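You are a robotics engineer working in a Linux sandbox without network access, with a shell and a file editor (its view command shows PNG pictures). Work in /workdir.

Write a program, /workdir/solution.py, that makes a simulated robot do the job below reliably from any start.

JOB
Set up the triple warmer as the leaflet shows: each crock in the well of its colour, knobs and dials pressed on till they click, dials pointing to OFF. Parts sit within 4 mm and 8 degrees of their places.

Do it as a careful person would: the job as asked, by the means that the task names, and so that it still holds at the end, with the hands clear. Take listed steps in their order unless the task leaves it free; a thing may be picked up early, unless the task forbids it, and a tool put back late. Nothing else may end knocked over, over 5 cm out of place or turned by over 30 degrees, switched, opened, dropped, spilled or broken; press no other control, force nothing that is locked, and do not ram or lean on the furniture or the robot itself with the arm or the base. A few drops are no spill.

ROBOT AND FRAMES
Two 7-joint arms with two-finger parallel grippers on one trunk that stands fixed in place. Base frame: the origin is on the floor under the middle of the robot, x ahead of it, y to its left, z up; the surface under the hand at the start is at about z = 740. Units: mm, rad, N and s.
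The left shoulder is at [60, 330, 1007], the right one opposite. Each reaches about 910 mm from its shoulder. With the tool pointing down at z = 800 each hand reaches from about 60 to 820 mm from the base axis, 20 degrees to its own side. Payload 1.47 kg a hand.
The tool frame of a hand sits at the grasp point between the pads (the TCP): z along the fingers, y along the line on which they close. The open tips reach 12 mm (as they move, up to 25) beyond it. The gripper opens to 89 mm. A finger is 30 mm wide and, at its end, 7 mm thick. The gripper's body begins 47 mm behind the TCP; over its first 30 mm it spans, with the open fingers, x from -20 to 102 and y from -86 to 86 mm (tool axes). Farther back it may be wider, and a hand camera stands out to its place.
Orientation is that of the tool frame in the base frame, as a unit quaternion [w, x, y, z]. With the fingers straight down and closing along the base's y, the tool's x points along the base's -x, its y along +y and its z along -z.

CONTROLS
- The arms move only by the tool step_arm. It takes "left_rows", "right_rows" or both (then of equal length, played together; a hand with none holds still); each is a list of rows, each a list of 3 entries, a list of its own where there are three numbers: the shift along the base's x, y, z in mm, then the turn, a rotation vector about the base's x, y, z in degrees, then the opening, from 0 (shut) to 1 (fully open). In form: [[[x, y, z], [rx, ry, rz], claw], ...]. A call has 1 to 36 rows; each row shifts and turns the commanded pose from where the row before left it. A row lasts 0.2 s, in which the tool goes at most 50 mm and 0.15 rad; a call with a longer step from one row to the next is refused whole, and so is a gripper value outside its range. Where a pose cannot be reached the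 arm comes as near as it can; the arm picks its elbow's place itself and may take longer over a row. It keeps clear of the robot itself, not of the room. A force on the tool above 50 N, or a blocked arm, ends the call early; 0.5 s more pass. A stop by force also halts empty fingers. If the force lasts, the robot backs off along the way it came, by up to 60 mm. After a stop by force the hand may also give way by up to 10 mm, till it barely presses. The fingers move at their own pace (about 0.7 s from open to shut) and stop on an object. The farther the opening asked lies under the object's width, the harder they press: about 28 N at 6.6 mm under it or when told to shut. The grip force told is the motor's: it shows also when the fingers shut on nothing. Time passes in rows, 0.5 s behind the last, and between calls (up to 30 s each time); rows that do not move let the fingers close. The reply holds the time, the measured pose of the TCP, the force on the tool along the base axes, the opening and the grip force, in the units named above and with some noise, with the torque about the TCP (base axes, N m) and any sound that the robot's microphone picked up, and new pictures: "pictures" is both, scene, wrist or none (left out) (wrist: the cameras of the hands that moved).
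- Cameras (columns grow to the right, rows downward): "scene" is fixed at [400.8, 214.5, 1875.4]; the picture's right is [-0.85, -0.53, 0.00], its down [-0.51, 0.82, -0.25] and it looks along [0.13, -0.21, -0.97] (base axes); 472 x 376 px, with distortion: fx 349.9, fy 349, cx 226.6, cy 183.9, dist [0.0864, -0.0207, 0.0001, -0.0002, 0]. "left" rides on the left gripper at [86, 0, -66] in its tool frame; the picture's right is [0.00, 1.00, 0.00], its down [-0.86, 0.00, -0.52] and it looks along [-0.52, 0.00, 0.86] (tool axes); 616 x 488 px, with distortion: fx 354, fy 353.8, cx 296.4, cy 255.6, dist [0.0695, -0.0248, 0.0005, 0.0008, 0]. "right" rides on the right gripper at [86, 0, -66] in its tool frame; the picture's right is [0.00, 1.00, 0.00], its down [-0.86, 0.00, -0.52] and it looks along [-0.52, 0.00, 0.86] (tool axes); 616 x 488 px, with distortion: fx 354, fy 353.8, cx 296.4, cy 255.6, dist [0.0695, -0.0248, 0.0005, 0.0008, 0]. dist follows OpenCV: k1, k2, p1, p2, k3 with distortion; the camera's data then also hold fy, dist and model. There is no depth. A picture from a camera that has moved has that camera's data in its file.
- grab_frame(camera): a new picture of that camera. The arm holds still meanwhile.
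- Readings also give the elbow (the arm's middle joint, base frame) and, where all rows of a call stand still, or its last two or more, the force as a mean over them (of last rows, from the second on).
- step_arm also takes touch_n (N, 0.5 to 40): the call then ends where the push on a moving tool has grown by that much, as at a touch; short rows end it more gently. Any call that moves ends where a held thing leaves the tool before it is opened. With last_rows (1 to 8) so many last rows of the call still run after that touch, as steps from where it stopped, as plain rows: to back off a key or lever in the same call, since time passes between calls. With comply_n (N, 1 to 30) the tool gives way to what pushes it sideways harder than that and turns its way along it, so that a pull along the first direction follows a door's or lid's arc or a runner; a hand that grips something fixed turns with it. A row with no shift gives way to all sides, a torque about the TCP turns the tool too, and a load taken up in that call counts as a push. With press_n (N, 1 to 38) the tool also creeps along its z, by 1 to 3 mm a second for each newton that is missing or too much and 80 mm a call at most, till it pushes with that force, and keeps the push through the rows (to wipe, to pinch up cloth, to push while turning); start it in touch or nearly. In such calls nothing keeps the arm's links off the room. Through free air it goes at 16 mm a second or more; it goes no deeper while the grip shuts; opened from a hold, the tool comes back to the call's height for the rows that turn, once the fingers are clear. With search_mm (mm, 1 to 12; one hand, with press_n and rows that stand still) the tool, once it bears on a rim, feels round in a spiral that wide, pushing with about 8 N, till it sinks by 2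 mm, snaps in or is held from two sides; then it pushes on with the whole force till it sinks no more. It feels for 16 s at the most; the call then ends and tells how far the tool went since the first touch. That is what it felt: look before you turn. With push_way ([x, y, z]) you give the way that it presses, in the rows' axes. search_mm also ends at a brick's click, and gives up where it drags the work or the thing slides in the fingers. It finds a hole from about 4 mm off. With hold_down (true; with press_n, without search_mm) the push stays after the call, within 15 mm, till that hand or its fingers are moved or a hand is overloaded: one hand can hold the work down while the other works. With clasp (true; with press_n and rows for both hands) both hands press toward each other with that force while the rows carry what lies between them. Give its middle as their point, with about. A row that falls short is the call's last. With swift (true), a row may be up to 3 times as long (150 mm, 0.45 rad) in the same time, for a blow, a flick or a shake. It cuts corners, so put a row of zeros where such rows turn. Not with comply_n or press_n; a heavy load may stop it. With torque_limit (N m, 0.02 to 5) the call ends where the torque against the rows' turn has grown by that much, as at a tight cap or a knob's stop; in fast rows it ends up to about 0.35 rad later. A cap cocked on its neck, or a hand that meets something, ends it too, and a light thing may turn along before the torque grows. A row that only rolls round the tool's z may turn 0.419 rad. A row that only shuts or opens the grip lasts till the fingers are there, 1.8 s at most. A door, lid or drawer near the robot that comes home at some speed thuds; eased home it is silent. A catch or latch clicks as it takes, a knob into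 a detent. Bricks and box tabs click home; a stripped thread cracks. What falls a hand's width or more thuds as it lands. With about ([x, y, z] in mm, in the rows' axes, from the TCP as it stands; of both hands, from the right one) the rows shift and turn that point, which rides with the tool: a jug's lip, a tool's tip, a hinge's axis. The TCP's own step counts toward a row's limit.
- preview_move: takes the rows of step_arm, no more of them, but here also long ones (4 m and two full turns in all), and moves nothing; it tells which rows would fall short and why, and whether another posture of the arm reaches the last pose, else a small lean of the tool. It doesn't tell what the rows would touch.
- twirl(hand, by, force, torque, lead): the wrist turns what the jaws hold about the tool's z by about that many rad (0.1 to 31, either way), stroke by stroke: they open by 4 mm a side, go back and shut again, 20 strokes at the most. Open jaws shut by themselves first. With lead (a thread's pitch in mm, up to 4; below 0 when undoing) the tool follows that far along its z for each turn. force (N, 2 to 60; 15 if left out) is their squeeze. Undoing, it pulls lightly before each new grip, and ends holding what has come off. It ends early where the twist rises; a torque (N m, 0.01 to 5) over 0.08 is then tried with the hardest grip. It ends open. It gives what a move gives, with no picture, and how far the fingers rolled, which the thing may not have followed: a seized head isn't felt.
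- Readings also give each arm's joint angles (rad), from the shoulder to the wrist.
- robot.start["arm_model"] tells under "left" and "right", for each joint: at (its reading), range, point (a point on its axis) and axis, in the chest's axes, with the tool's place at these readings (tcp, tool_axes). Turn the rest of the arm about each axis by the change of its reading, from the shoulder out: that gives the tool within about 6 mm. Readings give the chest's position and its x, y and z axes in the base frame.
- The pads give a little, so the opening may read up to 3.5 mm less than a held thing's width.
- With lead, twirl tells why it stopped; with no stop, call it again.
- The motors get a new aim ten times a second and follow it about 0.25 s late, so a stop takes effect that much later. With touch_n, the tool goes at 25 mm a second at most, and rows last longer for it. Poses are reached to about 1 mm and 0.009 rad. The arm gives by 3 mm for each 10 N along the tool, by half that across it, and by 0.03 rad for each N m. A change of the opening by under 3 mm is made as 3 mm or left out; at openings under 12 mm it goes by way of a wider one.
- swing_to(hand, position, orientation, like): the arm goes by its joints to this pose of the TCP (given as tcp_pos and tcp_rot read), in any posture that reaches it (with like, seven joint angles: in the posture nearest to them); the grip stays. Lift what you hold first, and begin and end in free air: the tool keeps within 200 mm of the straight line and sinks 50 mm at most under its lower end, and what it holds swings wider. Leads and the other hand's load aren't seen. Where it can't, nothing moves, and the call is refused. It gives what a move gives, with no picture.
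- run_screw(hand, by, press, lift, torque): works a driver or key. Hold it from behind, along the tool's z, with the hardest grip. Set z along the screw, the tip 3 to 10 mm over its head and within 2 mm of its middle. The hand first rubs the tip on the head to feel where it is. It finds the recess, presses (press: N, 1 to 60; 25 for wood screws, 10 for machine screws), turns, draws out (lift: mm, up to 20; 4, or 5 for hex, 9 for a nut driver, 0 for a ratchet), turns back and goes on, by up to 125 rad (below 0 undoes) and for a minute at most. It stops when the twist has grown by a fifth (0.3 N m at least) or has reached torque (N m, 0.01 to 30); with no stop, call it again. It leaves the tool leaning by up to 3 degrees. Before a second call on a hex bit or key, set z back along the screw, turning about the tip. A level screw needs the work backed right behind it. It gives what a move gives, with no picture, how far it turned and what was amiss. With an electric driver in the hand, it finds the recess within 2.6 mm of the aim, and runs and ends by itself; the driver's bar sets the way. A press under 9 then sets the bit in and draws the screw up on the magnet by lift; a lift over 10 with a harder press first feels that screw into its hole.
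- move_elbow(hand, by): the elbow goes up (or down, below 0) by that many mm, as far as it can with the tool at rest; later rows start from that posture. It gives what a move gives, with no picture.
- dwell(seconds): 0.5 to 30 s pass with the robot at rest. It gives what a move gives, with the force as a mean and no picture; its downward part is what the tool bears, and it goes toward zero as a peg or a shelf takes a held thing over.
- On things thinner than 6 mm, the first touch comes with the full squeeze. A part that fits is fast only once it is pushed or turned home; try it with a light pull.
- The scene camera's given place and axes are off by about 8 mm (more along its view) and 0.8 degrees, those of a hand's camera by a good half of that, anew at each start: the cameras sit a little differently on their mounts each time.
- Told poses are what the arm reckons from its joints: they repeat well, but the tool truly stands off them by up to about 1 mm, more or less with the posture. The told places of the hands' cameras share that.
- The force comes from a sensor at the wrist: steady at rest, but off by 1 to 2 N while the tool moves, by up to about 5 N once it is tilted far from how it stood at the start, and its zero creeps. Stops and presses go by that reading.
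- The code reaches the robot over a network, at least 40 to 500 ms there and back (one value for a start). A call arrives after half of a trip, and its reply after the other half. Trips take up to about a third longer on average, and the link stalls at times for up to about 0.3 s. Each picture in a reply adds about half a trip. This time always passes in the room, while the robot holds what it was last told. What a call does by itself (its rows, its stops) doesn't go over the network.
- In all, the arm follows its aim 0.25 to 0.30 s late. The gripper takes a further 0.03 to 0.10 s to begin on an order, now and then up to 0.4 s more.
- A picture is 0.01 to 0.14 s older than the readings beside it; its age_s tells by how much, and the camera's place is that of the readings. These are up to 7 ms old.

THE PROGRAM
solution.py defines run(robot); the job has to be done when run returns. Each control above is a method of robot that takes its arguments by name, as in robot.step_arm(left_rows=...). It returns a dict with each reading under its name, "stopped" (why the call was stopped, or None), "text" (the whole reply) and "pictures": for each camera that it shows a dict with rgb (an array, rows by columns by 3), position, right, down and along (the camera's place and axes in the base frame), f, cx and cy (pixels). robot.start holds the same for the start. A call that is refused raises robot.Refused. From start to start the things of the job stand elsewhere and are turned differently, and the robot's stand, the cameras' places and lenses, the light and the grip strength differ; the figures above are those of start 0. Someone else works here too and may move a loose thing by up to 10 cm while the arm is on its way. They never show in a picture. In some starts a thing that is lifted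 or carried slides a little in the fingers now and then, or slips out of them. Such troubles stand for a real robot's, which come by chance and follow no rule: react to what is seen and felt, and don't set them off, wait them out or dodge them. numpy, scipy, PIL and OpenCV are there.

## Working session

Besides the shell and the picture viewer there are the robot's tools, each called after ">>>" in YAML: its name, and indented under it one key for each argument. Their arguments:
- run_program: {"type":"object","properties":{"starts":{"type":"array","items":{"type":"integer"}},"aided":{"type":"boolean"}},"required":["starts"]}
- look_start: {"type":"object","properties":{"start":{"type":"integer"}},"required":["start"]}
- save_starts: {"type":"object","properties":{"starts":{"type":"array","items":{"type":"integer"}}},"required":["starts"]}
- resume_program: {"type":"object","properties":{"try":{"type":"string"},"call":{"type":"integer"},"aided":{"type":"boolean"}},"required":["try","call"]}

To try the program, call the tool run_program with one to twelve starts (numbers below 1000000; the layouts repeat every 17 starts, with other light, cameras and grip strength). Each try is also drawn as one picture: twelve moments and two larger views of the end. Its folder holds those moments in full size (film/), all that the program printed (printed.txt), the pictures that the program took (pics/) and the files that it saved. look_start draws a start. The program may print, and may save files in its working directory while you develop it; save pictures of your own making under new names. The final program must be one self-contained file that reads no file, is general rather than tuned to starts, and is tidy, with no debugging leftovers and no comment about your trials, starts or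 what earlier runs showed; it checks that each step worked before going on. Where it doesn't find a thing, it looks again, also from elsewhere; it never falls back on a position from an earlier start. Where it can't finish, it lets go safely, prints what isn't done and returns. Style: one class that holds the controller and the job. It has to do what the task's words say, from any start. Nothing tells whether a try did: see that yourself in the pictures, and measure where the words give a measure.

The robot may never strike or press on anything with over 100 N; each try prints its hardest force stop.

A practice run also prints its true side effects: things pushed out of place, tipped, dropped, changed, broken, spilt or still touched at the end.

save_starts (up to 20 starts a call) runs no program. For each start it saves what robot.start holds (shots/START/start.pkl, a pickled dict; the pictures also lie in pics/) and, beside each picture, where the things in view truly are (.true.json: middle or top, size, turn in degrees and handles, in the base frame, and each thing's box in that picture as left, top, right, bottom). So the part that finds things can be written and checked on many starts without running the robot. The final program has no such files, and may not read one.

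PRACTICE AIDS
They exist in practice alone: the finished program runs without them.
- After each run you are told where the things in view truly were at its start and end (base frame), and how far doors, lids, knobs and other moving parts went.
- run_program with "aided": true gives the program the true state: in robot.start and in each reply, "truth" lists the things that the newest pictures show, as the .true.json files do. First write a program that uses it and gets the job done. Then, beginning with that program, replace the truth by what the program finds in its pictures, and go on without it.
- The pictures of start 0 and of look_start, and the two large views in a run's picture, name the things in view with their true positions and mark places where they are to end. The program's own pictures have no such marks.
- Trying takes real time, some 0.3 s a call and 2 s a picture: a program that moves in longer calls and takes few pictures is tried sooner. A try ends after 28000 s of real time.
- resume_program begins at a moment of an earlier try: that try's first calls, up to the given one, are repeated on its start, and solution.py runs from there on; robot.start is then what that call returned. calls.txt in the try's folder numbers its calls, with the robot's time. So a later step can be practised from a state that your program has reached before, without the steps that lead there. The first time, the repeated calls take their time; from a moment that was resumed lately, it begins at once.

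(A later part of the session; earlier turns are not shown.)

```bash
cd /workdir; sed -n 1,430p src/g_job.py
```

```text
# ---------------------------------------------------------------------------------------------
# The controller and the job
# ---------------------------------------------------------------------------------------------

MOST_SETBACKS = 7
LEAST_SUPPORT = 0.36


class Setback(Exception):
    """A step went wrong; it may work when tried again after a new look."""


class WarmerSetup:
    def __init__(self, robot):
        self.robot = robot
        self.readings = dict(robot.start)
        self.claw = dict.fromkeys(HANDS, 1.0)
        self.mount = dict.fromkeys(HANDS)
        self.lens = {}
        self.away = set(HANDS)
        self.load = None
        self.deck, self.deck_lost = None, False
        self.parts, self.seats = [], list_seats()
        self.board, self.ridges, self.reserved = None, [], []
        self.snapped = False
        self.floors = [(shift(z=140) @ TABLE[0], TABLE[1])]
        self.fixtures = [(shift(y=490), WALL_SOLID)]

    # ----- The robot -------------------------------------------------------------------------

    def command(self, control, **arguments):
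        reply = getattr(self.robot, control)(**arguments)
        self.readings.update(reply)
        self.snapped |= "heard: snap" in reply["text"]
        return reply

    def tool(self, hand):
        pose = shift(*self.readings[hand + "_tcp_pos"])
        pose[:3, :3] = Rotation.from_quat(np.roll(self.readings[hand + "_tcp_rot"], -1)).as_matrix()
        return pose

    def joints(self, hand):
        return np.array(self.readings[hand + "_joint angles"])

    def opening(self, hand):
        return self.readings[hand + "_opening"]

    def force(self, hand):
        return np.array(self.readings[hand + "_contact_force"])

    def step(self, hand, offset=(0, 0, 0), rotation=(0, 0, 0), rows=1, **options):
        row = [(np.array(offset) / rows).tolist(), (np.array(rotation) / rows).tolist(), self.claw[hand]]
        reply = self.command("step_arm", **{hand + "_rows": [row] * rows}, **options)
        self.check_load(hand)
        return reply

    def glide(self, hand, goal, speed=100.0, **options):
        """Moves in a straight line; tells whether something stopped the move."""
        here = self.tool(hand)
        offset, rotation = spot(goal) - spot(here), untwist(goal @ inverse(here))[3:]
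        rows = np.ceil(max(np.linalg.norm(offset) / (0.2 * speed), np.linalg.norm(rotation) / 4))
        return bool(self.step(hand, offset, rotation, int(np.clip(rows, 1, 36)), **options)["stopped"])

    def set_opening(self, hand, opening):
        claw = float(np.clip(opening / FULL_OPENING, 0, 1))
        if claw != self.claw[hand]:
            self.claw[hand] = claw
            self.step(hand)

    def check_load(self, hand):
        if self.load and (self.opening(hand) < max(self.load.width - 6, self.load.width / 2)
                          or "left the tool" in str(self.readings["stopped"])):
            part, self.load = self.load.part, None
            part.lost_at = spot(self.tool(hand))
            raise Setback(f"the {part.kind} slipped out of the fingers")

    def swing(self, hand, goal, joints):
        reply = self.command("swing_to", hand=hand, position=spot(goal).tolist(), like=joints.tolist(),
                             orientation=np.roll(Rotation.from_matrix(goal[:3, :3]).as_quat(), 1).tolist())
        self.check_load(hand)
        if "left the tool" in str(reply["stopped"]):
            self.swing(hand, goal, joints)
        elif reply["stopped"]:
            raise Setback(f"the {hand} arm was stopped on its way: {reply['stopped']}")

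    def travel(self, hand, goal):
        """Swings through free air, by way of higher poses where the direct way isn't clear."""
        for other in self.away - {hand}:
            self.park(other)
        self.away.add(hand)
        self.route(hand, goal)

    def park(self, hand):
        self.route(hand, parked(hand))
        self.away.discard(hand)

    def route(self, hand, goal):
        refused = []
        while len(refused) < 4:
            way = next((way for way in self.ways(hand, goal) if not any(np.allclose(way[0], stop) for stop in refused)), None)
            if way is None:
                break
            try:
                for stop in way:
                    for joints in swing_stops(hand, self.joints(hand), stop):
                        self.swing(hand, goal if joints is way[-1] else arm_frames(hand, joints)[2], joints)
                return
            except self.robot.Refused:
                refused.append(stop)
        raise Setback(f"the {hand} arm found no way")

    def ways(self, hand, goal):
        """Clear ways to a pose, the best first; a way is a list of joint angles."""
        start, end = self.joints(hand), posture(hand, goal)[0]
        if self.room(hand, np.linspace(start, end, 30)).min() > 25:
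            yield [end]
        least = min(3, *self.room(hand, np.array([start, end]))) - 1
        firsts, lasts = ([[]] + [[stop] for stop in raised(hand, joints)] for joints in (start, end))
        ranked = []
        for first, middle, last in itertools.product(firsts, ([], [posture(hand, parked(hand))[0]]), lasts):
            way = first + middle + last + [end]
            path = np.vstack([np.linspace(a, b, 25) for a, b in zip([start] + way, way)])
            gaps = self.room(hand, path)
            cost = len(way) - min(gaps.min(), 25) / 3 - gaps.mean() / 5 + 10 * max(least - gaps.min(), 0)
            if self.load:
                cost += arm_frames(hand, path)[2][:, 2, 3].max() / 50
            if gaps.min() > least - 8:
                ranked.append((cost, len(ranked), way))
        yield from (way for _, _, way in sorted(ranked))

    def room(self, hand, joints):
        """How far the arm, its gripper and its load stay from everything, at each set of joint angles."""
        balls = padded_gripper(self.opening(hand))
        if self.load:
            hull = carry(self.load.pose, SHAPES[self.load.part.kind].hull)
            balls = np.vstack([balls, np.c_[hull, np.zeros(len(hull))]])
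        solids = self.floors + self.obstacles(hand, self.load and self.load.part)
        return np.minimum(clearance(carry(arm_frames(hand, joints)[2], balls[:, :3]), balls[:, 3], solids, 40.0),
                          clearance(*arm_balls(hand, joints), solids, 40.0))

    def look(self, hand):
        picture = self.command("grab_frame", camera=hand)["pictures"][hand]
        self.lens[hand] = make_view(picture, hand, self.tool(hand), self.opening(hand), self.mount[hand])
        return self.lens[hand]

    # ----- What is where ---------------------------------------------------------------------

    def screens(self, without=None):
        """The warmer and the parts as obstacles, each where it was last seen."""
        things = [(part.pose, SHAPES[part.kind].solid) for part in self.parts
                  if part is not without and part.lost_at is None]
        return things + self.ridges + ([] if self.deck is None else [(self.deck, warmer_solid)])

    def obstacles(self, hand, without=None):
        other = -SIDE[hand]
        idle_arm = (shift(y=330 * other), box((0, 440), (-70, 70), (1055, 1500)))
        pedestals = [(shift(*SHOULDER[side]), PEDESTAL_SOLID) for side in HANDS]
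        return self.screens(without) + self.fixtures + self.reserved + pedestals + [idle_arm]

    def floor_levels(self, place, radius):
        """Heights of the surfaces that lie within a radius of a place."""
        points = np.vstack([circle(radius)[0], circle(radius / 2)[0], [0, 0, 0]]) + [place[0], place[1], TABLE_Z + 5]
        heights = np.full(len(points), TABLE_Z)
        for pose, solid in self.floors[1:] + [(self.deck, WARMER_BLOCK)]:
            heights[solid(carry(inverse(pose), points)) < 0] = pose[2, 3]
        return np.unique(heights)

    def on_warmer(self, part):
        place = middle_of(part.kind, part.pose)
        return place[2] > TABLE_Z + 20 and WARMER_BLOCK(spot(inverse(self.deck), *place) * [1, 1, 0]) < 8

    def open_views(self, hand, tools):
        """Those tool poses that the arm can take with room to spare, and the strain of each."""
        joints, strain = posture(hand, tools)
        good = np.isfinite(strain) & (joints[:, 5] > 0)
        good[good] = self.room(hand, joints[good]) > 12
        return tools[good], strain[good] + 0.15 * np.abs(joints[good, 6])

    def eyes_at(self, hand, tools):
        return tools @ inverse(self.lens[hand].tool) @ self.lens[hand].eye

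    def coverage(self, hand, eyes, points):
        """How well a camera at each of these poses would show each point, from 0 to 1."""
        view = Record(**{**vars(self.lens[hand]), "eye": np.eye(4)})
        free = cv2.erode(view.free, np.ones((21, 21), np.uint8))
        return sample(free, project(view, carry(inverse(eyes), points)))

    def tour(self, hand, tools):
        """Takes a picture from each of these poses, always going on to the nearest."""
        tools, views = list(tools), []
        self.set_opening(hand, 0)
        while tools:
            distances = np.abs(posture(hand, np.array(tools))[0] - self.joints(hand)).max(1)
            self.travel(hand, tools.pop(distances.argmin()))
            views.append(self.look(hand))
        return views

    def find_warmer(self):
        for x, y in ((520, 120), (520, -120), (430, 0), (600, 0), (520, 280), (520, -280)):
            hand = "left" if y > 0 else "right"
            deck = locate_deck(*self.tour(hand, [shift(x, y, 1090) @ turn("y", -38) @ POINT_DOWN]))
            if deck is not None:
                return deck
        raise Setback("the warmer wasn't found")

    def move_deck(self, deck):
        for seat in self.seats:
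            if seat.part:
                seat.part.pose = deck @ inverse(self.deck) @ seat.part.pose
        self.deck = deck

    def calibrate_camera(self, hand):
        """Finds the camera's error on its mount from views of the deck that differ as much as they can."""
        target = spot(self.deck, y=60 * SIDE[hand])
        tools, costs = self.open_views(hand, viewpoints(target, 240, range(-165, 166, 15), range(-15, 61, 15), (31, 16)))
        costs = 0.4 * costs + np.maximum(angle_between(spot(tools, *CAMERA_AT) - target, UP) - 40, 0) / 20
        chosen = [costs.argmin()]
        while len(chosen) < 6:
            novelty = np.linalg.norm(tools[:, None, :3, :3] - tools[chosen, :3, :3], axis=(2, 3)).min(1)
            chosen.append(np.argmax(novelty - costs))
        views = self.tour(hand, tools[chosen])
        deck, mount = calibrate(self.deck, views)
        for view in views:
            mount_camera(view, mount)
        if support(deck_outline, deck, views) < 0.6:
            raise Setback(f"the {hand} camera's pictures don't match the warmer")
        self.deck, self.mount[hand] = deck, mount

    def scan(self, hand, middle, half, most):
        """Takes pictures from above until they cover a part of the table."""
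        points = plan_grid((middle[0], middle[1], TABLE_Z + 35), half, 25).reshape(-1, 3)
        targets = plan_grid((middle[0], middle[1], TABLE_Z + 15), half, 70) + np.random.uniform(0, 50, 3) * [1, 1, 0]
        tools, costs = self.open_views(hand, viewpoints(targets, 380, range(-90, 91, 30), (20, 35, 50), (31,)))
        if not len(tools):
            return []
        self.set_opening(hand, 0)
        eyes = self.eyes_at(hand, tools)
        steepness = np.clip((48 - angle_between(spot(eyes)[:, None] - points, UP)) / 20, 0, 1)
        quality, seen, chosen = self.coverage(hand, eyes, points) * steepness, np.zeros(len(points)), []
        while len(chosen) < most and (len(chosen) < 2 or np.mean(0.2 ** seen) > 0.05):
            chosen.append(np.argmax(quality @ 0.2 ** seen / (1 + 0.3 * costs)))
            seen += quality[chosen[-1]]
            costs[np.linalg.norm(spot(eyes) - spot(eyes[chosen[-1]]), axis=1) < 100] += 5
        return self.tour(hand, tools[chosen])

    def side_of_table(self, hand):
        return spot(self.deck) + [-45, 285 * SIDE[hand], 0], (265, 290)

    def scan_side(self, hand):
        return self.scan(hand, *self.side_of_table(hand), 7)

    def survey(self):
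        self.deck = self.find_warmer()
        self.fixtures = [(shift(y=self.deck[1, 3] + 595), WALL_SOLID),
                         (self.deck @ shift(160, 0, -DECK_HEIGHT), box((0, 300), (-300, 300), (0, 300)))]
        views = []
        for hand in sorted(HANDS, key=lambda hand: hand not in self.away):
            self.calibrate_camera(hand)
            views += self.scan_side(hand)
        self.map_table(views)
        self.parts = []
        for attempt in range(3):
            self.find_parts(views)
            if not self.missing():
                return self.name_crocks()
            views = [view for hand in HANDS for view in self.scan_side(hand)]
        raise Setback("not found: " + ", ".join(self.missing()))

    def map_table(self, views):
        """Places the mats, the slotted board, the leaflet and the wall."""
        top, low = (plan_of(views, self.deck, TABLE_Z + height) for height in (BOARD_HEIGHT, 0))
        x, y, _ = np.moveaxis(carry(inverse(self.deck), top.grid), -1, 0)
        mats = [locate_flat(top, views, MAT, (side * y > 280) & (np.abs(x) < 200)) for side in (1, -1)]
        self.board = locate_flat(top, views, BOARD, (x < -130) & (x > -280) & (np.abs(y) < 150))
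        flats = [(pose, MAT_SOLID) for pose in mats] + [(self.board, BOARD_SOLID)]
        self.floors = [TABLE] + [flat for flat in flats if flat[0] is not None]
        self.ridges = [(self.board @ shift(x, y), RIDGE_SOLID) for x in (-6.5, 6.5) for y in HOLDERS if self.board is not None]
        leaflet = locate_leaflet(low, (x > 130) & (np.abs(y) < 150))
        leaflet = self.fixtures[-1] if leaflet is None else (leaflet @ turn("y", LEAFLET_LEAN), LEAFLET_SOLID)
        wall = shift(y=locate_side(low, self.deck, 1))
        self.fixtures = [(wall, WALL_SOLID), (wall, SILL_SOLID), leaflet]

    def missing(self):
        found = [part.kind for part in self.parts if part.lost_at is None]
        return [kind for kind in SEATING if found.count(kind) < sum(seat.kind == kind for seat in self.seats)]

    def sightings(self, views):
        """Matches in these pictures for the parts that are missing, the large ones first."""
        for cue, kinds in (("crock", ["crock"]), ("lid", ["lid"]), ("holder", ["rest"]),
                           ("small", ["dial", "knob", "cup", "rest"])):
            if not set(kinds) & set(self.missing()):
                continue
            if cue == "holder":
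                places = [] if self.board is None else [spot(self.board, y=offset) for offset in HOLDERS]
            else:
                places = likely_places(cue, views, self.deck)
            for place in itertools.islice(filter(self.is_open, places), 30):
                matches = [self.match(kind, views, place) for kind in kinds if kind in self.missing()]
                yield from sorted(filter(None, matches), key=lambda match: -match.support)[:1]

    def find_parts(self, views):
        for match in self.sightings(views):
            part = Record(kind=match.kind, pose=match.pose, shade=match.shade, colour=None, lost_at=None, places=[],
                          setbacks=0)
            self.parts += [part] * (not self.on_warmer(part))

    def name_crocks(self):
        crocks = [part for part in self.parts if part.kind == "crock"]
        for crock, colour in zip(sorted(crocks, key=lambda crock: -redness(crock.shade)), STATIONS):
            crock.colour = colour

    def is_open(self, place):
        """Whether a place lies on the table, off the leaflet and off the parts that are known."""
        x, y, _ = spot(inverse(self.deck), *place)
        point = np.array([[place[0], place[1], TABLE_Z + 15]])
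        others = [part for part in self.parts if part.lost_at is None]
        return (-310 < x < 300 and abs(y) < 600 and clearance(point, np.zeros(1), self.fixtures) > 0 and all(
            np.linalg.norm((middle_of(part.kind, part.pose) - place)[:2]) > SHAPES[part.kind].radius for part in others))

    def is_credible(self, match, without=None):
        """Whether the pictures bear a match out, and it is neither a known part nor reaches into something."""
        hull, middle = carry(match.pose, SHAPES[match.kind].hull), middle_of(match.kind, match.pose)
        twins = [part for part in self.parts if part.kind == match.kind and part is not without and part.lost_at is None]
        return (match.support > LEAST_SUPPORT
                and clearance(hull, np.zeros(len(hull)), self.screens(without) + self.floors) > -6
                and all(np.linalg.norm(middle_of(part.kind, part.pose) - middle) > 12 for part in twins))

    def match(self, kind, views, place, without=None):
        """The best match of a kind of part that rests on a level surface near a place, if it is credible."""
        views = [view for view in views if sample(view.free, project(view, place[None]))[0] > 0.5]
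        views = sorted(views, key=lambda view: np.linalg.norm(spot(view.eye) - place))[:4]
        if not views:
            return None
        screens, reach = self.screens(without), 27 if kind == "cup" else 12
        match = hunt(kind, views, place, reach, self.floor_levels(place, reach + SHAPES[kind].radius), screens)
        match.shade = shade(kind, match.pose, views)
        return match if self.is_credible(match, without) and (without or colour_suits(kind, match.shade)) else None

    def comb(self, kind, views, middle, half=(97, 97)):
        """Matches of a part at any attitude around a place, the best first; the edges of known things don't count."""
        known = [(self.deck, deck_outline)] + [(part.pose, SHAPES[part.kind].outline) for part in self.parts
                                               if part.lost_at is None]
        screens = self.screens()
        views = [without_outlines(view, known, screens) for view in views]
        places = np.vstack([plan_grid((middle[0], middle[1], TABLE_Z + CUBE * level), half, CUBE).reshape(-1, 3)
                            for level in (0.5, 1.5, 2.5)])
        gaps = clearance(places[:, None], np.zeros(1), screens + self.floors, 200.0)
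        places = places[gaps < CUBE / 2 + np.hypot(SHAPES[kind].radius, SHAPES[kind].height / 2)]
        matches = [refined(kind, pose, views, screens) for pose in rummage(kind, views, places, screens)[:50]]
        matches = [polished(match, views, screens) for match in distinct(matches)[:5]]
        return [Record(**vars(match), shade=shade(kind, match.pose, views))
                for match in distinct(matches) if self.is_credible(match)][:3]

    def views_around(self, place):
        points = plan_grid((place[0], place[1], TABLE_Z + 30), (91, 91), 45).reshape(-1, 3)
        points[WARMER_BLOCK(carry(inverse(self.deck), points)) < 0, 2] += DECK_HEIGHT - 20
        return self.views_of(points, 5, (270, 330), self.screens(), nearest_hand(place))

    def search(self, part):
        """Matches for a lost part: around where it was lost, then on the whole table, then on and by the warmer."""
        views = self.views_around(part.lost_at)
        yield from self.comb(part.kind, views, part.lost_at)
        yield from self.sightings(views)
        for hand in sorted(HANDS, key=lambda hand: hand != nearest_hand(part.lost_at)):
            views = self.scan_side(hand)
            yield from self.sightings(views)
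            yield from self.comb(part.kind, views, *self.side_of_table(hand))
        places = carry(self.deck, [(x, y, 0) for x in (-110, 90) for y in (-200, 0, 200)])
        for place in sorted(places, key=lambda place: np.linalg.norm(place - part.lost_at)):
            yield from self.comb(part.kind, self.views_around(place), place)

    def could_be(self, part, match):
        """Whether a match has a part's kind, and a crock's colour too."""
        if match.kind == part.kind == "crock":
            crocks = [crock for crock in self.parts if crock.kind == "crock"]
            return part is min(crocks, key=lambda crock: abs(redness(crock.shade) - redness(match.shade)))
        return match.kind == part.kind

    def find_again(self, part):
        ghosts = []
        for match in self.search(part):
            if self.could_be(part, match) and all(np.linalg.norm(spot(match.pose) - ghost) > 6 for ghost in ghosts):
                part.pose = match.pose
                if self.locate(part):
                    part.lost_at = None
                    return
                ghosts.append(spot(match.pose))
        self.parts = [other for other in self.parts if other is not part]
        raise Setback(f"the {part.kind} wasn't found again")

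    def views_of(self, points, count, distances, screens, hand):
        """Takes pictures that show these points, from directions that differ."""
        target = points.mean(0)
        self.set_opening(hand, 0)
        tools = np.vstack([viewpoints(target, distance, range(-165, 166, 15), range(-30, 61, 15), (25, 10))
                           for distance in distances])
        tools, costs = self.open_views(hand, tools)
        if not len(tools):
            return []
        eyes = self.eyes_at(hand, tools)
        sights = spot(eyes) - target
        costs += 3 * (1 - self.coverage(hand, eyes, points).mean(1)) + np.linalg.norm(sights, axis=1) / 100
        costs += np.maximum(np.abs(angle_between(sights, UP) - 36) - 6, 0) / 15 + np.random.uniform(0, 0.15, len(costs))
        near = np.argsort(costs)[:60 * count]
        costs = costs[near] + [3 * (1 - in_sight(points, spot(eye), screens + self.fixtures).mean()) for eye in eyes[near]]
        chosen = [near[costs.argmin()]]
        while len(chosen) < count:
            apart = angle_between(sights[near, None], sights[chosen]).min(1)
            chosen.append(near[np.argmin(costs + np.maximum(65 - apart, 0) / 20 + 2 * (apart < 20))])
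        return self.tour(hand, tools[chosen])

    def close_views(self, part, count, hand=None):
        shape = SHAPES[part.kind]
        hull = carry(part.pose, shape.hull[::1 + len(shape.hull) // 12])
        points = np.vstack([hull, 2 * middle_of(part.kind, part.pose) - hull])
        return self.views_of(points, count, shape.radius + np.array([175, 240]), self.screens(part),
                             hand or nearest_hand(spot(part.pose)))

    def locate(self, part):
        """Brings a loose part's pose up to date from close views; tells whether it is there."""
        views = self.close_views(part, 2 if tilt_of(part.pose) < 20 and part.lost_at is None else 3)
        screens = self.screens(part)
        matches = [refined(part.kind, part.pose, views, screens), self.match(part.kind, views, middle_of(part.kind, part.pose), part)]
        match = distinct(filter(None, matches))[0]
        if match.support < 0.5 or part.lost_at is not None:
            match = polished(match, views, screens)
        if not self.is_credible(match, part):
            return False
        part.pose = fit_part(part.kind, match.pose, views, screens, (3, 3, 3, 5, 5, 5), rounds=((3, 2, 2),))
        if tilt_of(part.pose) < LEVEL[part.kind]:
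```

```bash
cd /workdir; sed -n 430,860p src/g_job.py
```

```text
        if tilt_of(part.pose) < LEVEL[part.kind]:
            part.pose = fit_part(part.kind, levelled(part.kind, part.pose), views, screens, (2, 2, 2, 0.01, 0.01, 2),
                                 rounds=((3, 2),))
        if part.kind == "dial" and tilt_of(part.pose) < 60:
            marked = with_pointer(part.pose, views, screens)
            part.pose = flipped("dial", part.pose) if marked is None else marked
        elif part.kind == "cup":
            part.pose = with_mouth(part.pose, views, screens)
        return True

    def measure(self, part):
        if not self.locate(part):
            part.lost_at = middle_of(part.kind, part.pose)
            raise Setback(f"the {part.kind} isn't where it was")

    def track_deck(self, view):
        """Brings the warmer's pose up to date from a picture that should show it."""
        screens = self.screens()[:-1]
        deck = fit(deck_outline, self.deck, [view], (4, 4, 1, 0.01, 0.01, 1), screens, ((12, 9, 6), (4, 3, 2, 2)))
        self.deck_lost = support(deck_outline, deck, [view], screens) < 0.45
        if self.deck_lost:
            raise Setback("the warmer isn't where it was")
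        self.move_deck(deck)

    def find_deck_again(self):
        views = self.scan(nearest_hand(spot(self.deck)), spot(self.deck), (150, 240), 4)
        yaws = heading(self.deck[:3, 0]) + np.arange(-40, 41, 1.5)
        for _, deck in match_flat(plan_of(views, self.deck, self.deck[2, 3]), DECK, yaws)[:3]:
            deck = fit(deck_outline, deck, views, (4, 4, 1, 0.01, 0.01, 1))
            if support(deck_outline, deck, views) > 0.35:
                self.move_deck(deck)
                self.deck_lost = False
                return
        raise Setback("the warmer wasn't found again")

    # ----- Planning --------------------------------------------------------------------------

    def seat_pose(self, seat):
        return (seat.carrier.part.pose if seat.carrier else self.deck) @ seat.offset

    def plan_move(self, part, goals, goal_costs, entry=0, keep_spin=False):
        """The easiest way to take a part and bring it into one of the goal poses, or None.

        The part's spin about its own axis is free, unless it has to be kept.
        """
        spins = SPINS[::12] if part.kind == "rest" else SPINS
        if tilt_of(part.pose) > 16 and tilt_of(part.pose) < 164 and part.kind != "rest":
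            spins = turn("z", heading(part.pose[2, :3])) @ SPINS[[0, 1, 2, 10, 11, 12, 13, 14, 22, 23]]
        lift, best = 45 + max(entry, 15), Record(cost=14.0)
        way = part.pose[:3, 2] if part.kind == "crock" else None
        for spare in (14, 6):
            for hand in sorted(HANDS, key=lambda hand: hand != nearest_hand(spot(part.pose))):
                obstacles = self.obstacles(hand, part)
                for grip in sorted(grips_of(part.kind), key=lambda grip: abs(grip.lean)):
                    balls = padded_gripper(grip.width, grip.width + spare)
                    picks = part.pose @ spins @ grip.tools[:, None]
                    taking = efforts(hand, picks, lift, balls, self.floors, obstacles, best.cost, way)
                    if way is not None and tilt_of(part.pose) > 16:
                        taking = np.maximum(taking, efforts(hand, picks, lift, balls, self.floors, obstacles, best.cost))
                    taking += grip.costs[:, None]
                    rows = np.flatnonzero(taking.min(1) < best.cost)
                    if not len(rows):
                        continue
                    puts = (goals @ spins if keep_spin else goals) @ grip.tools[rows, None]
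                    putting = goal_costs + efforts(hand, puts, lift, balls, self.floors, obstacles,
                                                   best.cost - taking.min() - np.min(goal_costs))
                    for row, put, cost in zip(rows, puts, putting):
                        j = np.argmin(cost + taking[row] * keep_spin if keep_spin else cost)
                        i = j if keep_spin else taking[row].argmin()
                        if taking[row, i] + cost[j] < best.cost:
                            best = Record(cost=taking[row, i] + cost[j], hand=hand, grip=grip, spare=spare, lift=lift,
                                          pick=picks[row, i], put=put[j], spin=spins[i], way=way)
            if hasattr(best, "hand"):
                return best
        return None

    def plan_seating(self, part, seat):
        if tilt_of(part.pose) > (16 if part.kind in ("crock", "lid") else 6) and part.kind != "rest":
            return None
        spins = {"rest": SPINS[::12], "dial": SPINS[:1]}.get(part.kind, SPINS)
        return self.plan_move(part, self.seat_pose(seat) @ spins, 0, seat.entry, keep_spin=part.kind == "dial")

    def free_places(self, part):
        """Level places on the table with room around them, as poses, and their costs."""
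        radius = SHAPES[part.kind].radius
        points = plan_grid(spot(self.deck, -20), (175, 540), 20).reshape(-1, 3)
        column = points[:, None] * [1, 1, 0] + [(0, 0, TABLE_Z + z) for z in (14, 30, 60)]
        gaps = clearance(column, np.zeros(3), self.screens(part) + self.fixtures, 110.0) - radius
        reach = np.min([np.linalg.norm((points - SHOULDER[hand])[:, :2], axis=1) for hand in HANDS], 0)
        costs = np.where(gaps > 15, (np.maximum(80 - gaps, 0) / 35) ** 2 + ((reach - 450) / 160) ** 2, np.inf)
        x, y, _ = carry(inverse(self.deck), points).T
        costs[(x > 70) & (np.abs(y) < 290)] = np.inf
        places, place_costs = list(part.places), []
        for index in np.argsort(costs):
            if len(place_costs) == 8 or costs[index] > 8:
                break
            if all(np.linalg.norm((points[index] - other)[:2]) > 55 for other in places):
                levels = self.floor_levels(points[index], radius + 18)
                if len(levels) == 1:
                    places.append(np.r_[points[index, :2], levels[0]])
                    place_costs.append(costs[index])
        return np.reshape(places[len(part.places):], (-1, 3)), np.array(place_costs)

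    def plan_relay(self, part):
        """A move that sets a part down at a better place: upright if it can be, else on its side."""
        places, costs = self.free_places(part)
        yaws = np.arange(0, 360, 30.0)
        for tilts in RELAY_TILTS[part.kind] if len(places) else ():
            tilt, yaw = np.array(list(itertools.product(tilts, yaws))).T
            goals = shift(*places.T)[:, None] @ shift(z=np.where(np.abs(tilt) > 45, 2, 0)) @ stance(part.kind, tilt, yaw)
            extra = np.abs(np.abs(tilt) - tilts[0]) / 15
            if tilts[0]:
                inward = unit([(SHOULDER[nearest_hand(place)] - place) * [1, 1, 0] for place in places])
                extra = extra + 0.7 * (1 - np.sum(goals[..., :3, 2] * inward[:, None], -1))
            move = self.plan_move(part, goals.reshape(-1, 4, 4), (costs[:, None] + extra).ravel())
            if move:
                return move
        return None

    # ----- Handling --------------------------------------------------------------------------

    def pick_up(self, part, move):
        hand, kind = move.hand, part.kind
        grasp = inverse(part.pose) @ move.pick
        self.travel(hand, lifted(move.pick, move.lift, move.way))
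        self.set_opening(hand, move.grip.width + move.spare)
        self.confirm(part, self.look(hand))
        self.glide(hand, lifted(part.pose @ grasp, move.lift - 10, move.way))
        self.glide(hand, part.pose @ grasp, 25, touch_n=5)
        if np.linalg.norm(spot(self.tool(hand)) - spot(part.pose @ grasp)) > 3:
            self.back_off(hand, move.way)
            raise Setback(f"the fingers met something on the way to the {kind}")
        self.set_opening(hand, 0)
        if abs(self.opening(hand) - move.grip.width + 1) > 4 or self.opening(hand) < 2:
            self.set_opening(hand, move.grip.width + move.spare)
            self.back_off(hand, move.way)
            raise Setback(f"the fingers didn't close on the {kind} as they should")
        self.load = Record(part=part, move=move, width=self.opening(hand), site=move.spin @ move.grip.site,
                           pose=inverse(self.tool(hand)) @ part.pose, origin=part.pose)
        self.load.pose[1, 3] -= spot(self.load.pose @ self.load.site)[1]
        if self.glide(hand, shift(z=move.lift) @ self.tool(hand), 60):
            raise Setback(f"the {kind} didn't come free")

    def confirm(self, part, view):
        """Checks in a last picture that a part hasn't moved, and takes over its exact place."""
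        screens = self.screens(part)
        pose = fit_part(part.kind, part.pose, [view], screens, (3, 3, 0.3, 0.3, 0.3, 1.5), rounds=((8, 5, 3), (2, 2)))
        outline = SHAPES[part.kind].outline
        if len(seen_outline(outline, part.pose, view, screens)[0]) < 15:
            return
        if np.linalg.norm(spot(pose) - spot(part.pose)) > 4 or support(outline, pose, [view], screens) < 0.25:
            raise Setback(f"the {part.kind} has moved")
        part.pose = pose

    def back_off(self, hand, way=None):
        self.glide(hand, lifted(self.tool(hand), 55, way), 60)

    def let_go(self, hand):
        load, self.load = self.load, None
        load.part.pose = self.tool(hand) @ load.pose
        self.set_opening(hand, load.width + load.move.spare)
        self.back_off(hand)

    def see_load(self, view):
        """Brings the held part's pose in the hand up to date; where it doesn't match, the part may have slid."""
        load, kind = self.load, self.load.part.kind
        screens, expected = self.screens(load.part), view.tool @ load.pose
        pivot = shift(*spot(expected @ load.site)) @ turn("z", heading(view.tool[:3, 1]) - 90)
        overhang = np.sign(spot(inverse(pivot) @ expected)[1]) * (kind == "crock")
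        slack = (2, 1, 2, 3, 4, 3) if overhang else (2, 0.4, 2, 0.6, 4, 0.6)

        def fitted(aside, drop, lean, sag):
            start = pivot @ twist((aside, 0, -drop, -sag * overhang, lean, 0)) @ inverse(pivot) @ expected
            pose = fit_part(kind, start, [view], screens, slack, pivot)
            return support(SHAPES[kind].outline, pose, [view], screens) - 0.04 * bool(aside or drop or lean), pose

        options = [fitted(0, 0, 0, 0)]
        if options[0][0] < (0.62 if overhang else 0.5):
            slides = itertools.product((0, 4, -4), (0, 4, 8), (0, 10, -10), (0, 4, 8) if overhang else (0,))
            options += [fitted(*slide) for slide in slides]
        score, pose = max(options, key=lambda option: option[0])
        if score > 0.25:
            marked = with_pointer(pose, [view], screens) if kind == "dial" else None
            load.pose = inverse(view.tool) @ (pose if marked is None else marked)
        load.part.pose = view.tool @ load.pose

    def see_seat(self, hand, seat):
        """Takes a picture and brings the load, the warmer and what carries the seat up to date."""
        view = self.look(hand)
        if self.load:
            self.see_load(view)
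        self.track_deck(view)
        self.see_carrier(seat, [view])
        return view

    def see_carrier(self, seat, views):
        """Follows the crock or lid that carries a seat; it has some play in its own seat."""
        if seat.carrier:
            base = seat.carrier.part
            starts = [base.pose, *(self.seat_pose(seat.carrier) @ NUDGES)][:8 if base.kind == "lid" else 1]
            base.pose = best_fit(base.kind, starts, views, self.screens(base), (2, 2, 0.5, 0.2, 0.2, 0.01))[0]

    def seated_tool(self, hand, seat):
        """The tool pose that puts the held part into its seat with the least turning."""
        pose = self.seat_pose(seat)
        spin = heading((inverse(pose) @ self.tool(hand) @ self.load.pose)[:3, 0])
        spin = {"dial": 0, "rest": 180 * round(spin / 180)}.get(seat.kind, spin)
        return pose @ turn("z", spin) @ inverse(self.load.pose)

    def lower(self, hand, goal, entry):
        """Lowers the held part until it touches; tells whether it got into its seat."""
        self.glide(hand, shift(z=-5) @ goal, 12, touch_n=4)
        return self.tool(hand)[2, 3] - goal[2, 3] < np.clip(0.4 * entry, 3.5, 8)

    def insert(self, hand, seat, move):
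        """Lowers the held part into its seat; where it lands on the rim, it is tried a little to each side."""
        self.travel(hand, shift(z=move.lift) @ move.put)
        for radius in (0, 1.2, 2.4):
            for height in (seat.entry + 9, seat.entry + 4):
                self.see_seat(hand, seat)
                self.glide(hand, shift(z=height) @ self.seated_tool(hand, seat), 25, touch_n=5)
            for aside in [np.eye(4)] + [shift(*spot(turn("z", a), radius)) for a in range(0, 360, 60) if radius]:
                goal = aside @ self.seated_tool(hand, seat)
                self.glide(hand, shift(z=seat.entry + 2) @ goal, 25, touch_n=5)
                if self.lower(hand, goal, seat.entry):
                    self.let_go(hand)
                    return
                self.glide(hand, shift(z=seat.entry + 4) @ goal, 60)
            self.glide(hand, shift(z=seat.entry + 25) @ goal, 60)
        raise Setback(f"the {seat.name} doesn't go in")

    def set_down(self, planned):
        """Sets the held part down where this tool pose was meant to bring it."""
        move, part = self.load.move, self.load.part
        hand, goal = move.hand, planned @ inverse(move.pick) @ self.load.origin
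        self.travel(hand, shift(z=move.lift) @ planned)
        self.see_load(self.look(hand))
        put = goal @ inverse(self.load.pose)
        part.places.append(spot(goal))
        if not self.glide(hand, shift(z=12) @ put, 25, touch_n=3):
            self.glide(hand, shift(z=-3 if tilt_of(goal) < 45 else 0) @ put, 10, touch_n=3)
        if self.tool(hand)[2, 3] - put[2, 3] > 6:
            self.glide(hand, shift(z=move.lift) @ put, 60)
            raise Setback(f"something lies where the {part.kind} was to go")
        self.let_go(hand)

    def put_back(self):
        """Frees the hand of its part: where the part came from, or else on whatever lies below."""
        hand = self.load.move.hand
        try:
            self.set_down(self.load.move.pick)
        except Setback as setback:
            print("While putting a part back:", setback)
            if self.load:
                self.glide(hand, shift(z=TABLE_Z - self.tool(hand)[2, 3]) @ self.tool(hand), 25, touch_n=3)
                self.let_go(hand)

    def sits_in(self, seat, views):
        """Fits a part's pose near its seat; tells whether it sits there, and a dial whether it points to OFF."""
        part, wanted = seat.part, self.seat_pose(seat)
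        screens = self.screens(part)
        spin = turn("z", heading((inverse(wanted) @ part.pose)[:3, 0]))
        plays = {"rest": turn("y", (0, 3, -3)), "lid": NUDGES}.get(part.kind, NUDGES[:1])
        pose, score = best_fit(part.kind, wanted @ plays @ spin, views, screens, (1, 1, 0.5, 0.7, 0.7, 0.5))
        miss = inverse(wanted) @ pose
        if score < 0.35 or np.linalg.norm(spot(miss)) > 3.8 or tilt_of(miss) > 6:
            return False
        if part.kind == "dial":
            pose = with_pointer(pose, views, screens)
            if pose is None or abs(heading((inverse(wanted) @ pose)[:3, 0])) > (7 if seat.clicked else 4):
                return False
        part.pose = pose if part.kind == "rest" else wanted @ shift(*spot(miss)[:2]) @ turn("z", heading(miss[:3, 0]))
        return True

    def check_seated(self, seat):
        hand = seat.hand
        if hand in self.away and self.sits_in(seat, [self.see_seat(hand, seat)]):
            return True
        views = self.close_views(seat.part, 3, hand)
        self.track_deck(views[-1])
        self.see_carrier(seat, views)
        return self.sits_in(seat, views)

    def press_home(self, seat):
        """Presses on a part's top with the edge of the closed fingertips until it snaps."""
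        part = seat.part
        leans = np.array([8, -8, 16, -16, 24, 32, 40])
        tips = shift(z=SHAPES[part.kind].height) @ turn("y", -leans) @ POINT_DOWN
        touches = (SPINS[:, None] @ tips @ shift(14 * np.sign(leans), 0, -tip_reach(0))).reshape(-1, 4, 4)
        costs = {side: efforts(side, part.pose @ touches, 50, padded_gripper(0), self.floors, self.obstacles(side, part))
                 + 0.3 * (side != seat.hand) for side in HANDS}
        hand = seat.hand = min(HANDS, key=lambda side: costs[side].min())
        touch = touches[costs[hand].argmin()]
        self.travel(hand, shift(z=50) @ part.pose @ touch)
        self.set_opening(hand, 0)
        self.see_seat(hand, seat)
        self.glide(hand, shift(z=8) @ part.pose @ touch, 25, touch_n=5)
        self.glide(hand, shift(z=-4) @ part.pose @ touch, 10, touch_n=3)
        for force in (12, 20, 28, 34, 38):
            if not self.snapped:
                self.step(hand, rows=5, press_n=force, push_way=[0, 0, -1], comply_n=2)
        for _ in range(3):
            if not self.snapped and self.force(hand)[2] < 43:
                self.step(hand, (0, 0, -1), rows=3)
        seat.clicked, seat.presses = self.snapped, seat.presses + 1
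        self.back_off(hand)

    # ----- The job ---------------------------------------------------------------------------

    def loose_parts(self):
        return [part for part in self.parts if not any(part is seat.part for seat in self.seats)]

    def parts_for(self, seat):
        return [part for part in self.loose_parts()
                if part.kind == seat.kind and part.colour in (None, seat.colour) and part.setbacks < MOST_SETBACKS]

    def relay(self, part):
        """Moves a part to a free place; tells whether there was a way."""
        move = self.plan_relay(part)
        if move:
            self.pick_up(part, move)
            self.set_down(move.put)
        return bool(move)

    def effort_to_take(self, part):
        move = self.plan_move(part, part.pose[None], 0, keep_spin=True)
        return move.cost if move else np.inf

    def gets_shut_in(self, part):
        """Whether the parts that are seated before this one will make it much harder to take."""
        earlier = itertools.takewhile(lambda seat: seat.kind != part.kind, self.seats)
        self.reserved = [(self.seat_pose(seat), SHAPES[seat.kind].solid) for seat in earlier if not seat.carrier]
        later, self.reserved = self.effort_to_take(part), []
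        return later > 3 and later > self.effort_to_take(part) + 2

    def fetch_out(self, part):
        if part.lost_at is None and self.gets_shut_in(part):
            self.measure(part)
            self.relay(part)
        return True

    def fetch(self, seat):
        """Puts a part into a seat, or else brings it or its neighbour to a better place."""
        part = min(self.parts_for(seat), key=lambda part: (part.setbacks // 3, not self.on_warmer(part), part.setbacks,
                                                           np.linalg.norm(spot(part.pose) - spot(self.seat_pose(seat)))))
        part.setbacks += 1
        self.measure(part)
        move = self.plan_seating(part, seat)
        if move:
            self.pick_up(part, move)
            self.snapped = False
            self.insert(move.hand, seat, move)
            seat.part, seat.hand, seat.clicked, seat.presses = part, move.hand, self.snapped, 0
        elif self.relay(part):
            part.setbacks -= 1
        else:
            others = [other for other in self.loose_parts() if other is not part]
            neighbour = min(others, key=lambda other: np.linalg.norm(spot(other.pose) - spot(part.pose)), default=None)
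            if neighbour is None or np.linalg.norm(spot(neighbour.pose) - spot(part.pose)) > 130:
                raise Setback(f"there is no way to take the {part.kind}")
            self.measure(neighbour)
            self.relay(neighbour)

    def advance(self, seat):
        """Takes one step toward filling a seat; returns True once nothing more is to be done for it."""
        stray = next((part for part in self.loose_parts() if part.kind != seat.kind and self.on_warmer(part)
                      and part.setbacks < MOST_SETBACKS), None)
        if stray:
            stray.setbacks += 1
            self.measure(stray)
            self.relay(stray)
        elif seat.part is None:
            if not self.parts_for(seat):
                return True
            self.fetch(seat)
        elif not self.check_seated(seat):
            if not seat.clicked:
                seat.part = None
            raise Setback(f"the {seat.name} doesn't sit right")
        elif seat.clicked or seat.kind not in PRESSED_ON:
            seat.done = True
        elif seat.presses < 3:
            self.press_home(seat)
        else:
            seat.part = None
            raise Setback(f"the {seat.name} doesn't click")
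        return seat.done

    def attempt(self, step, *arguments):
        """Runs a step, once all that was lost is found, and returns its result.

        After a setback it frees the hand and returns False.
        """
        try:
            if self.deck_lost:
                self.find_deck_again()
            for part in self.parts:
                if part.lost_at is not None:
                    self.find_again(part)
            return step(*arguments)
        except Setback as setback:
            print("Setback:", setback)
            if self.load:
                self.put_back()
            return False

    def install(self, seat):
        if not seat.carrier or seat.carrier.done:
            any(self.attempt(self.advance, seat) for _ in range(24))

    def run(self):
        try:
            self.survey()
            for part in self.parts:
                any(self.attempt(self.fetch_out, part) for _ in range(3))
            for seat in self.seats:
                self.install(seat)
        except Setback as setback:
            print("Stopped:", setback)
        for hand in list(self.away):
            self.attempt(self.park, hand)
        undone = [seat.name for seat in self.seats if not seat.done]
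        print("Not done: " + ", ".join(undone) if undone else "The warmer is set up.")


def run(robot):
    WarmerSetup(robot).run()
```

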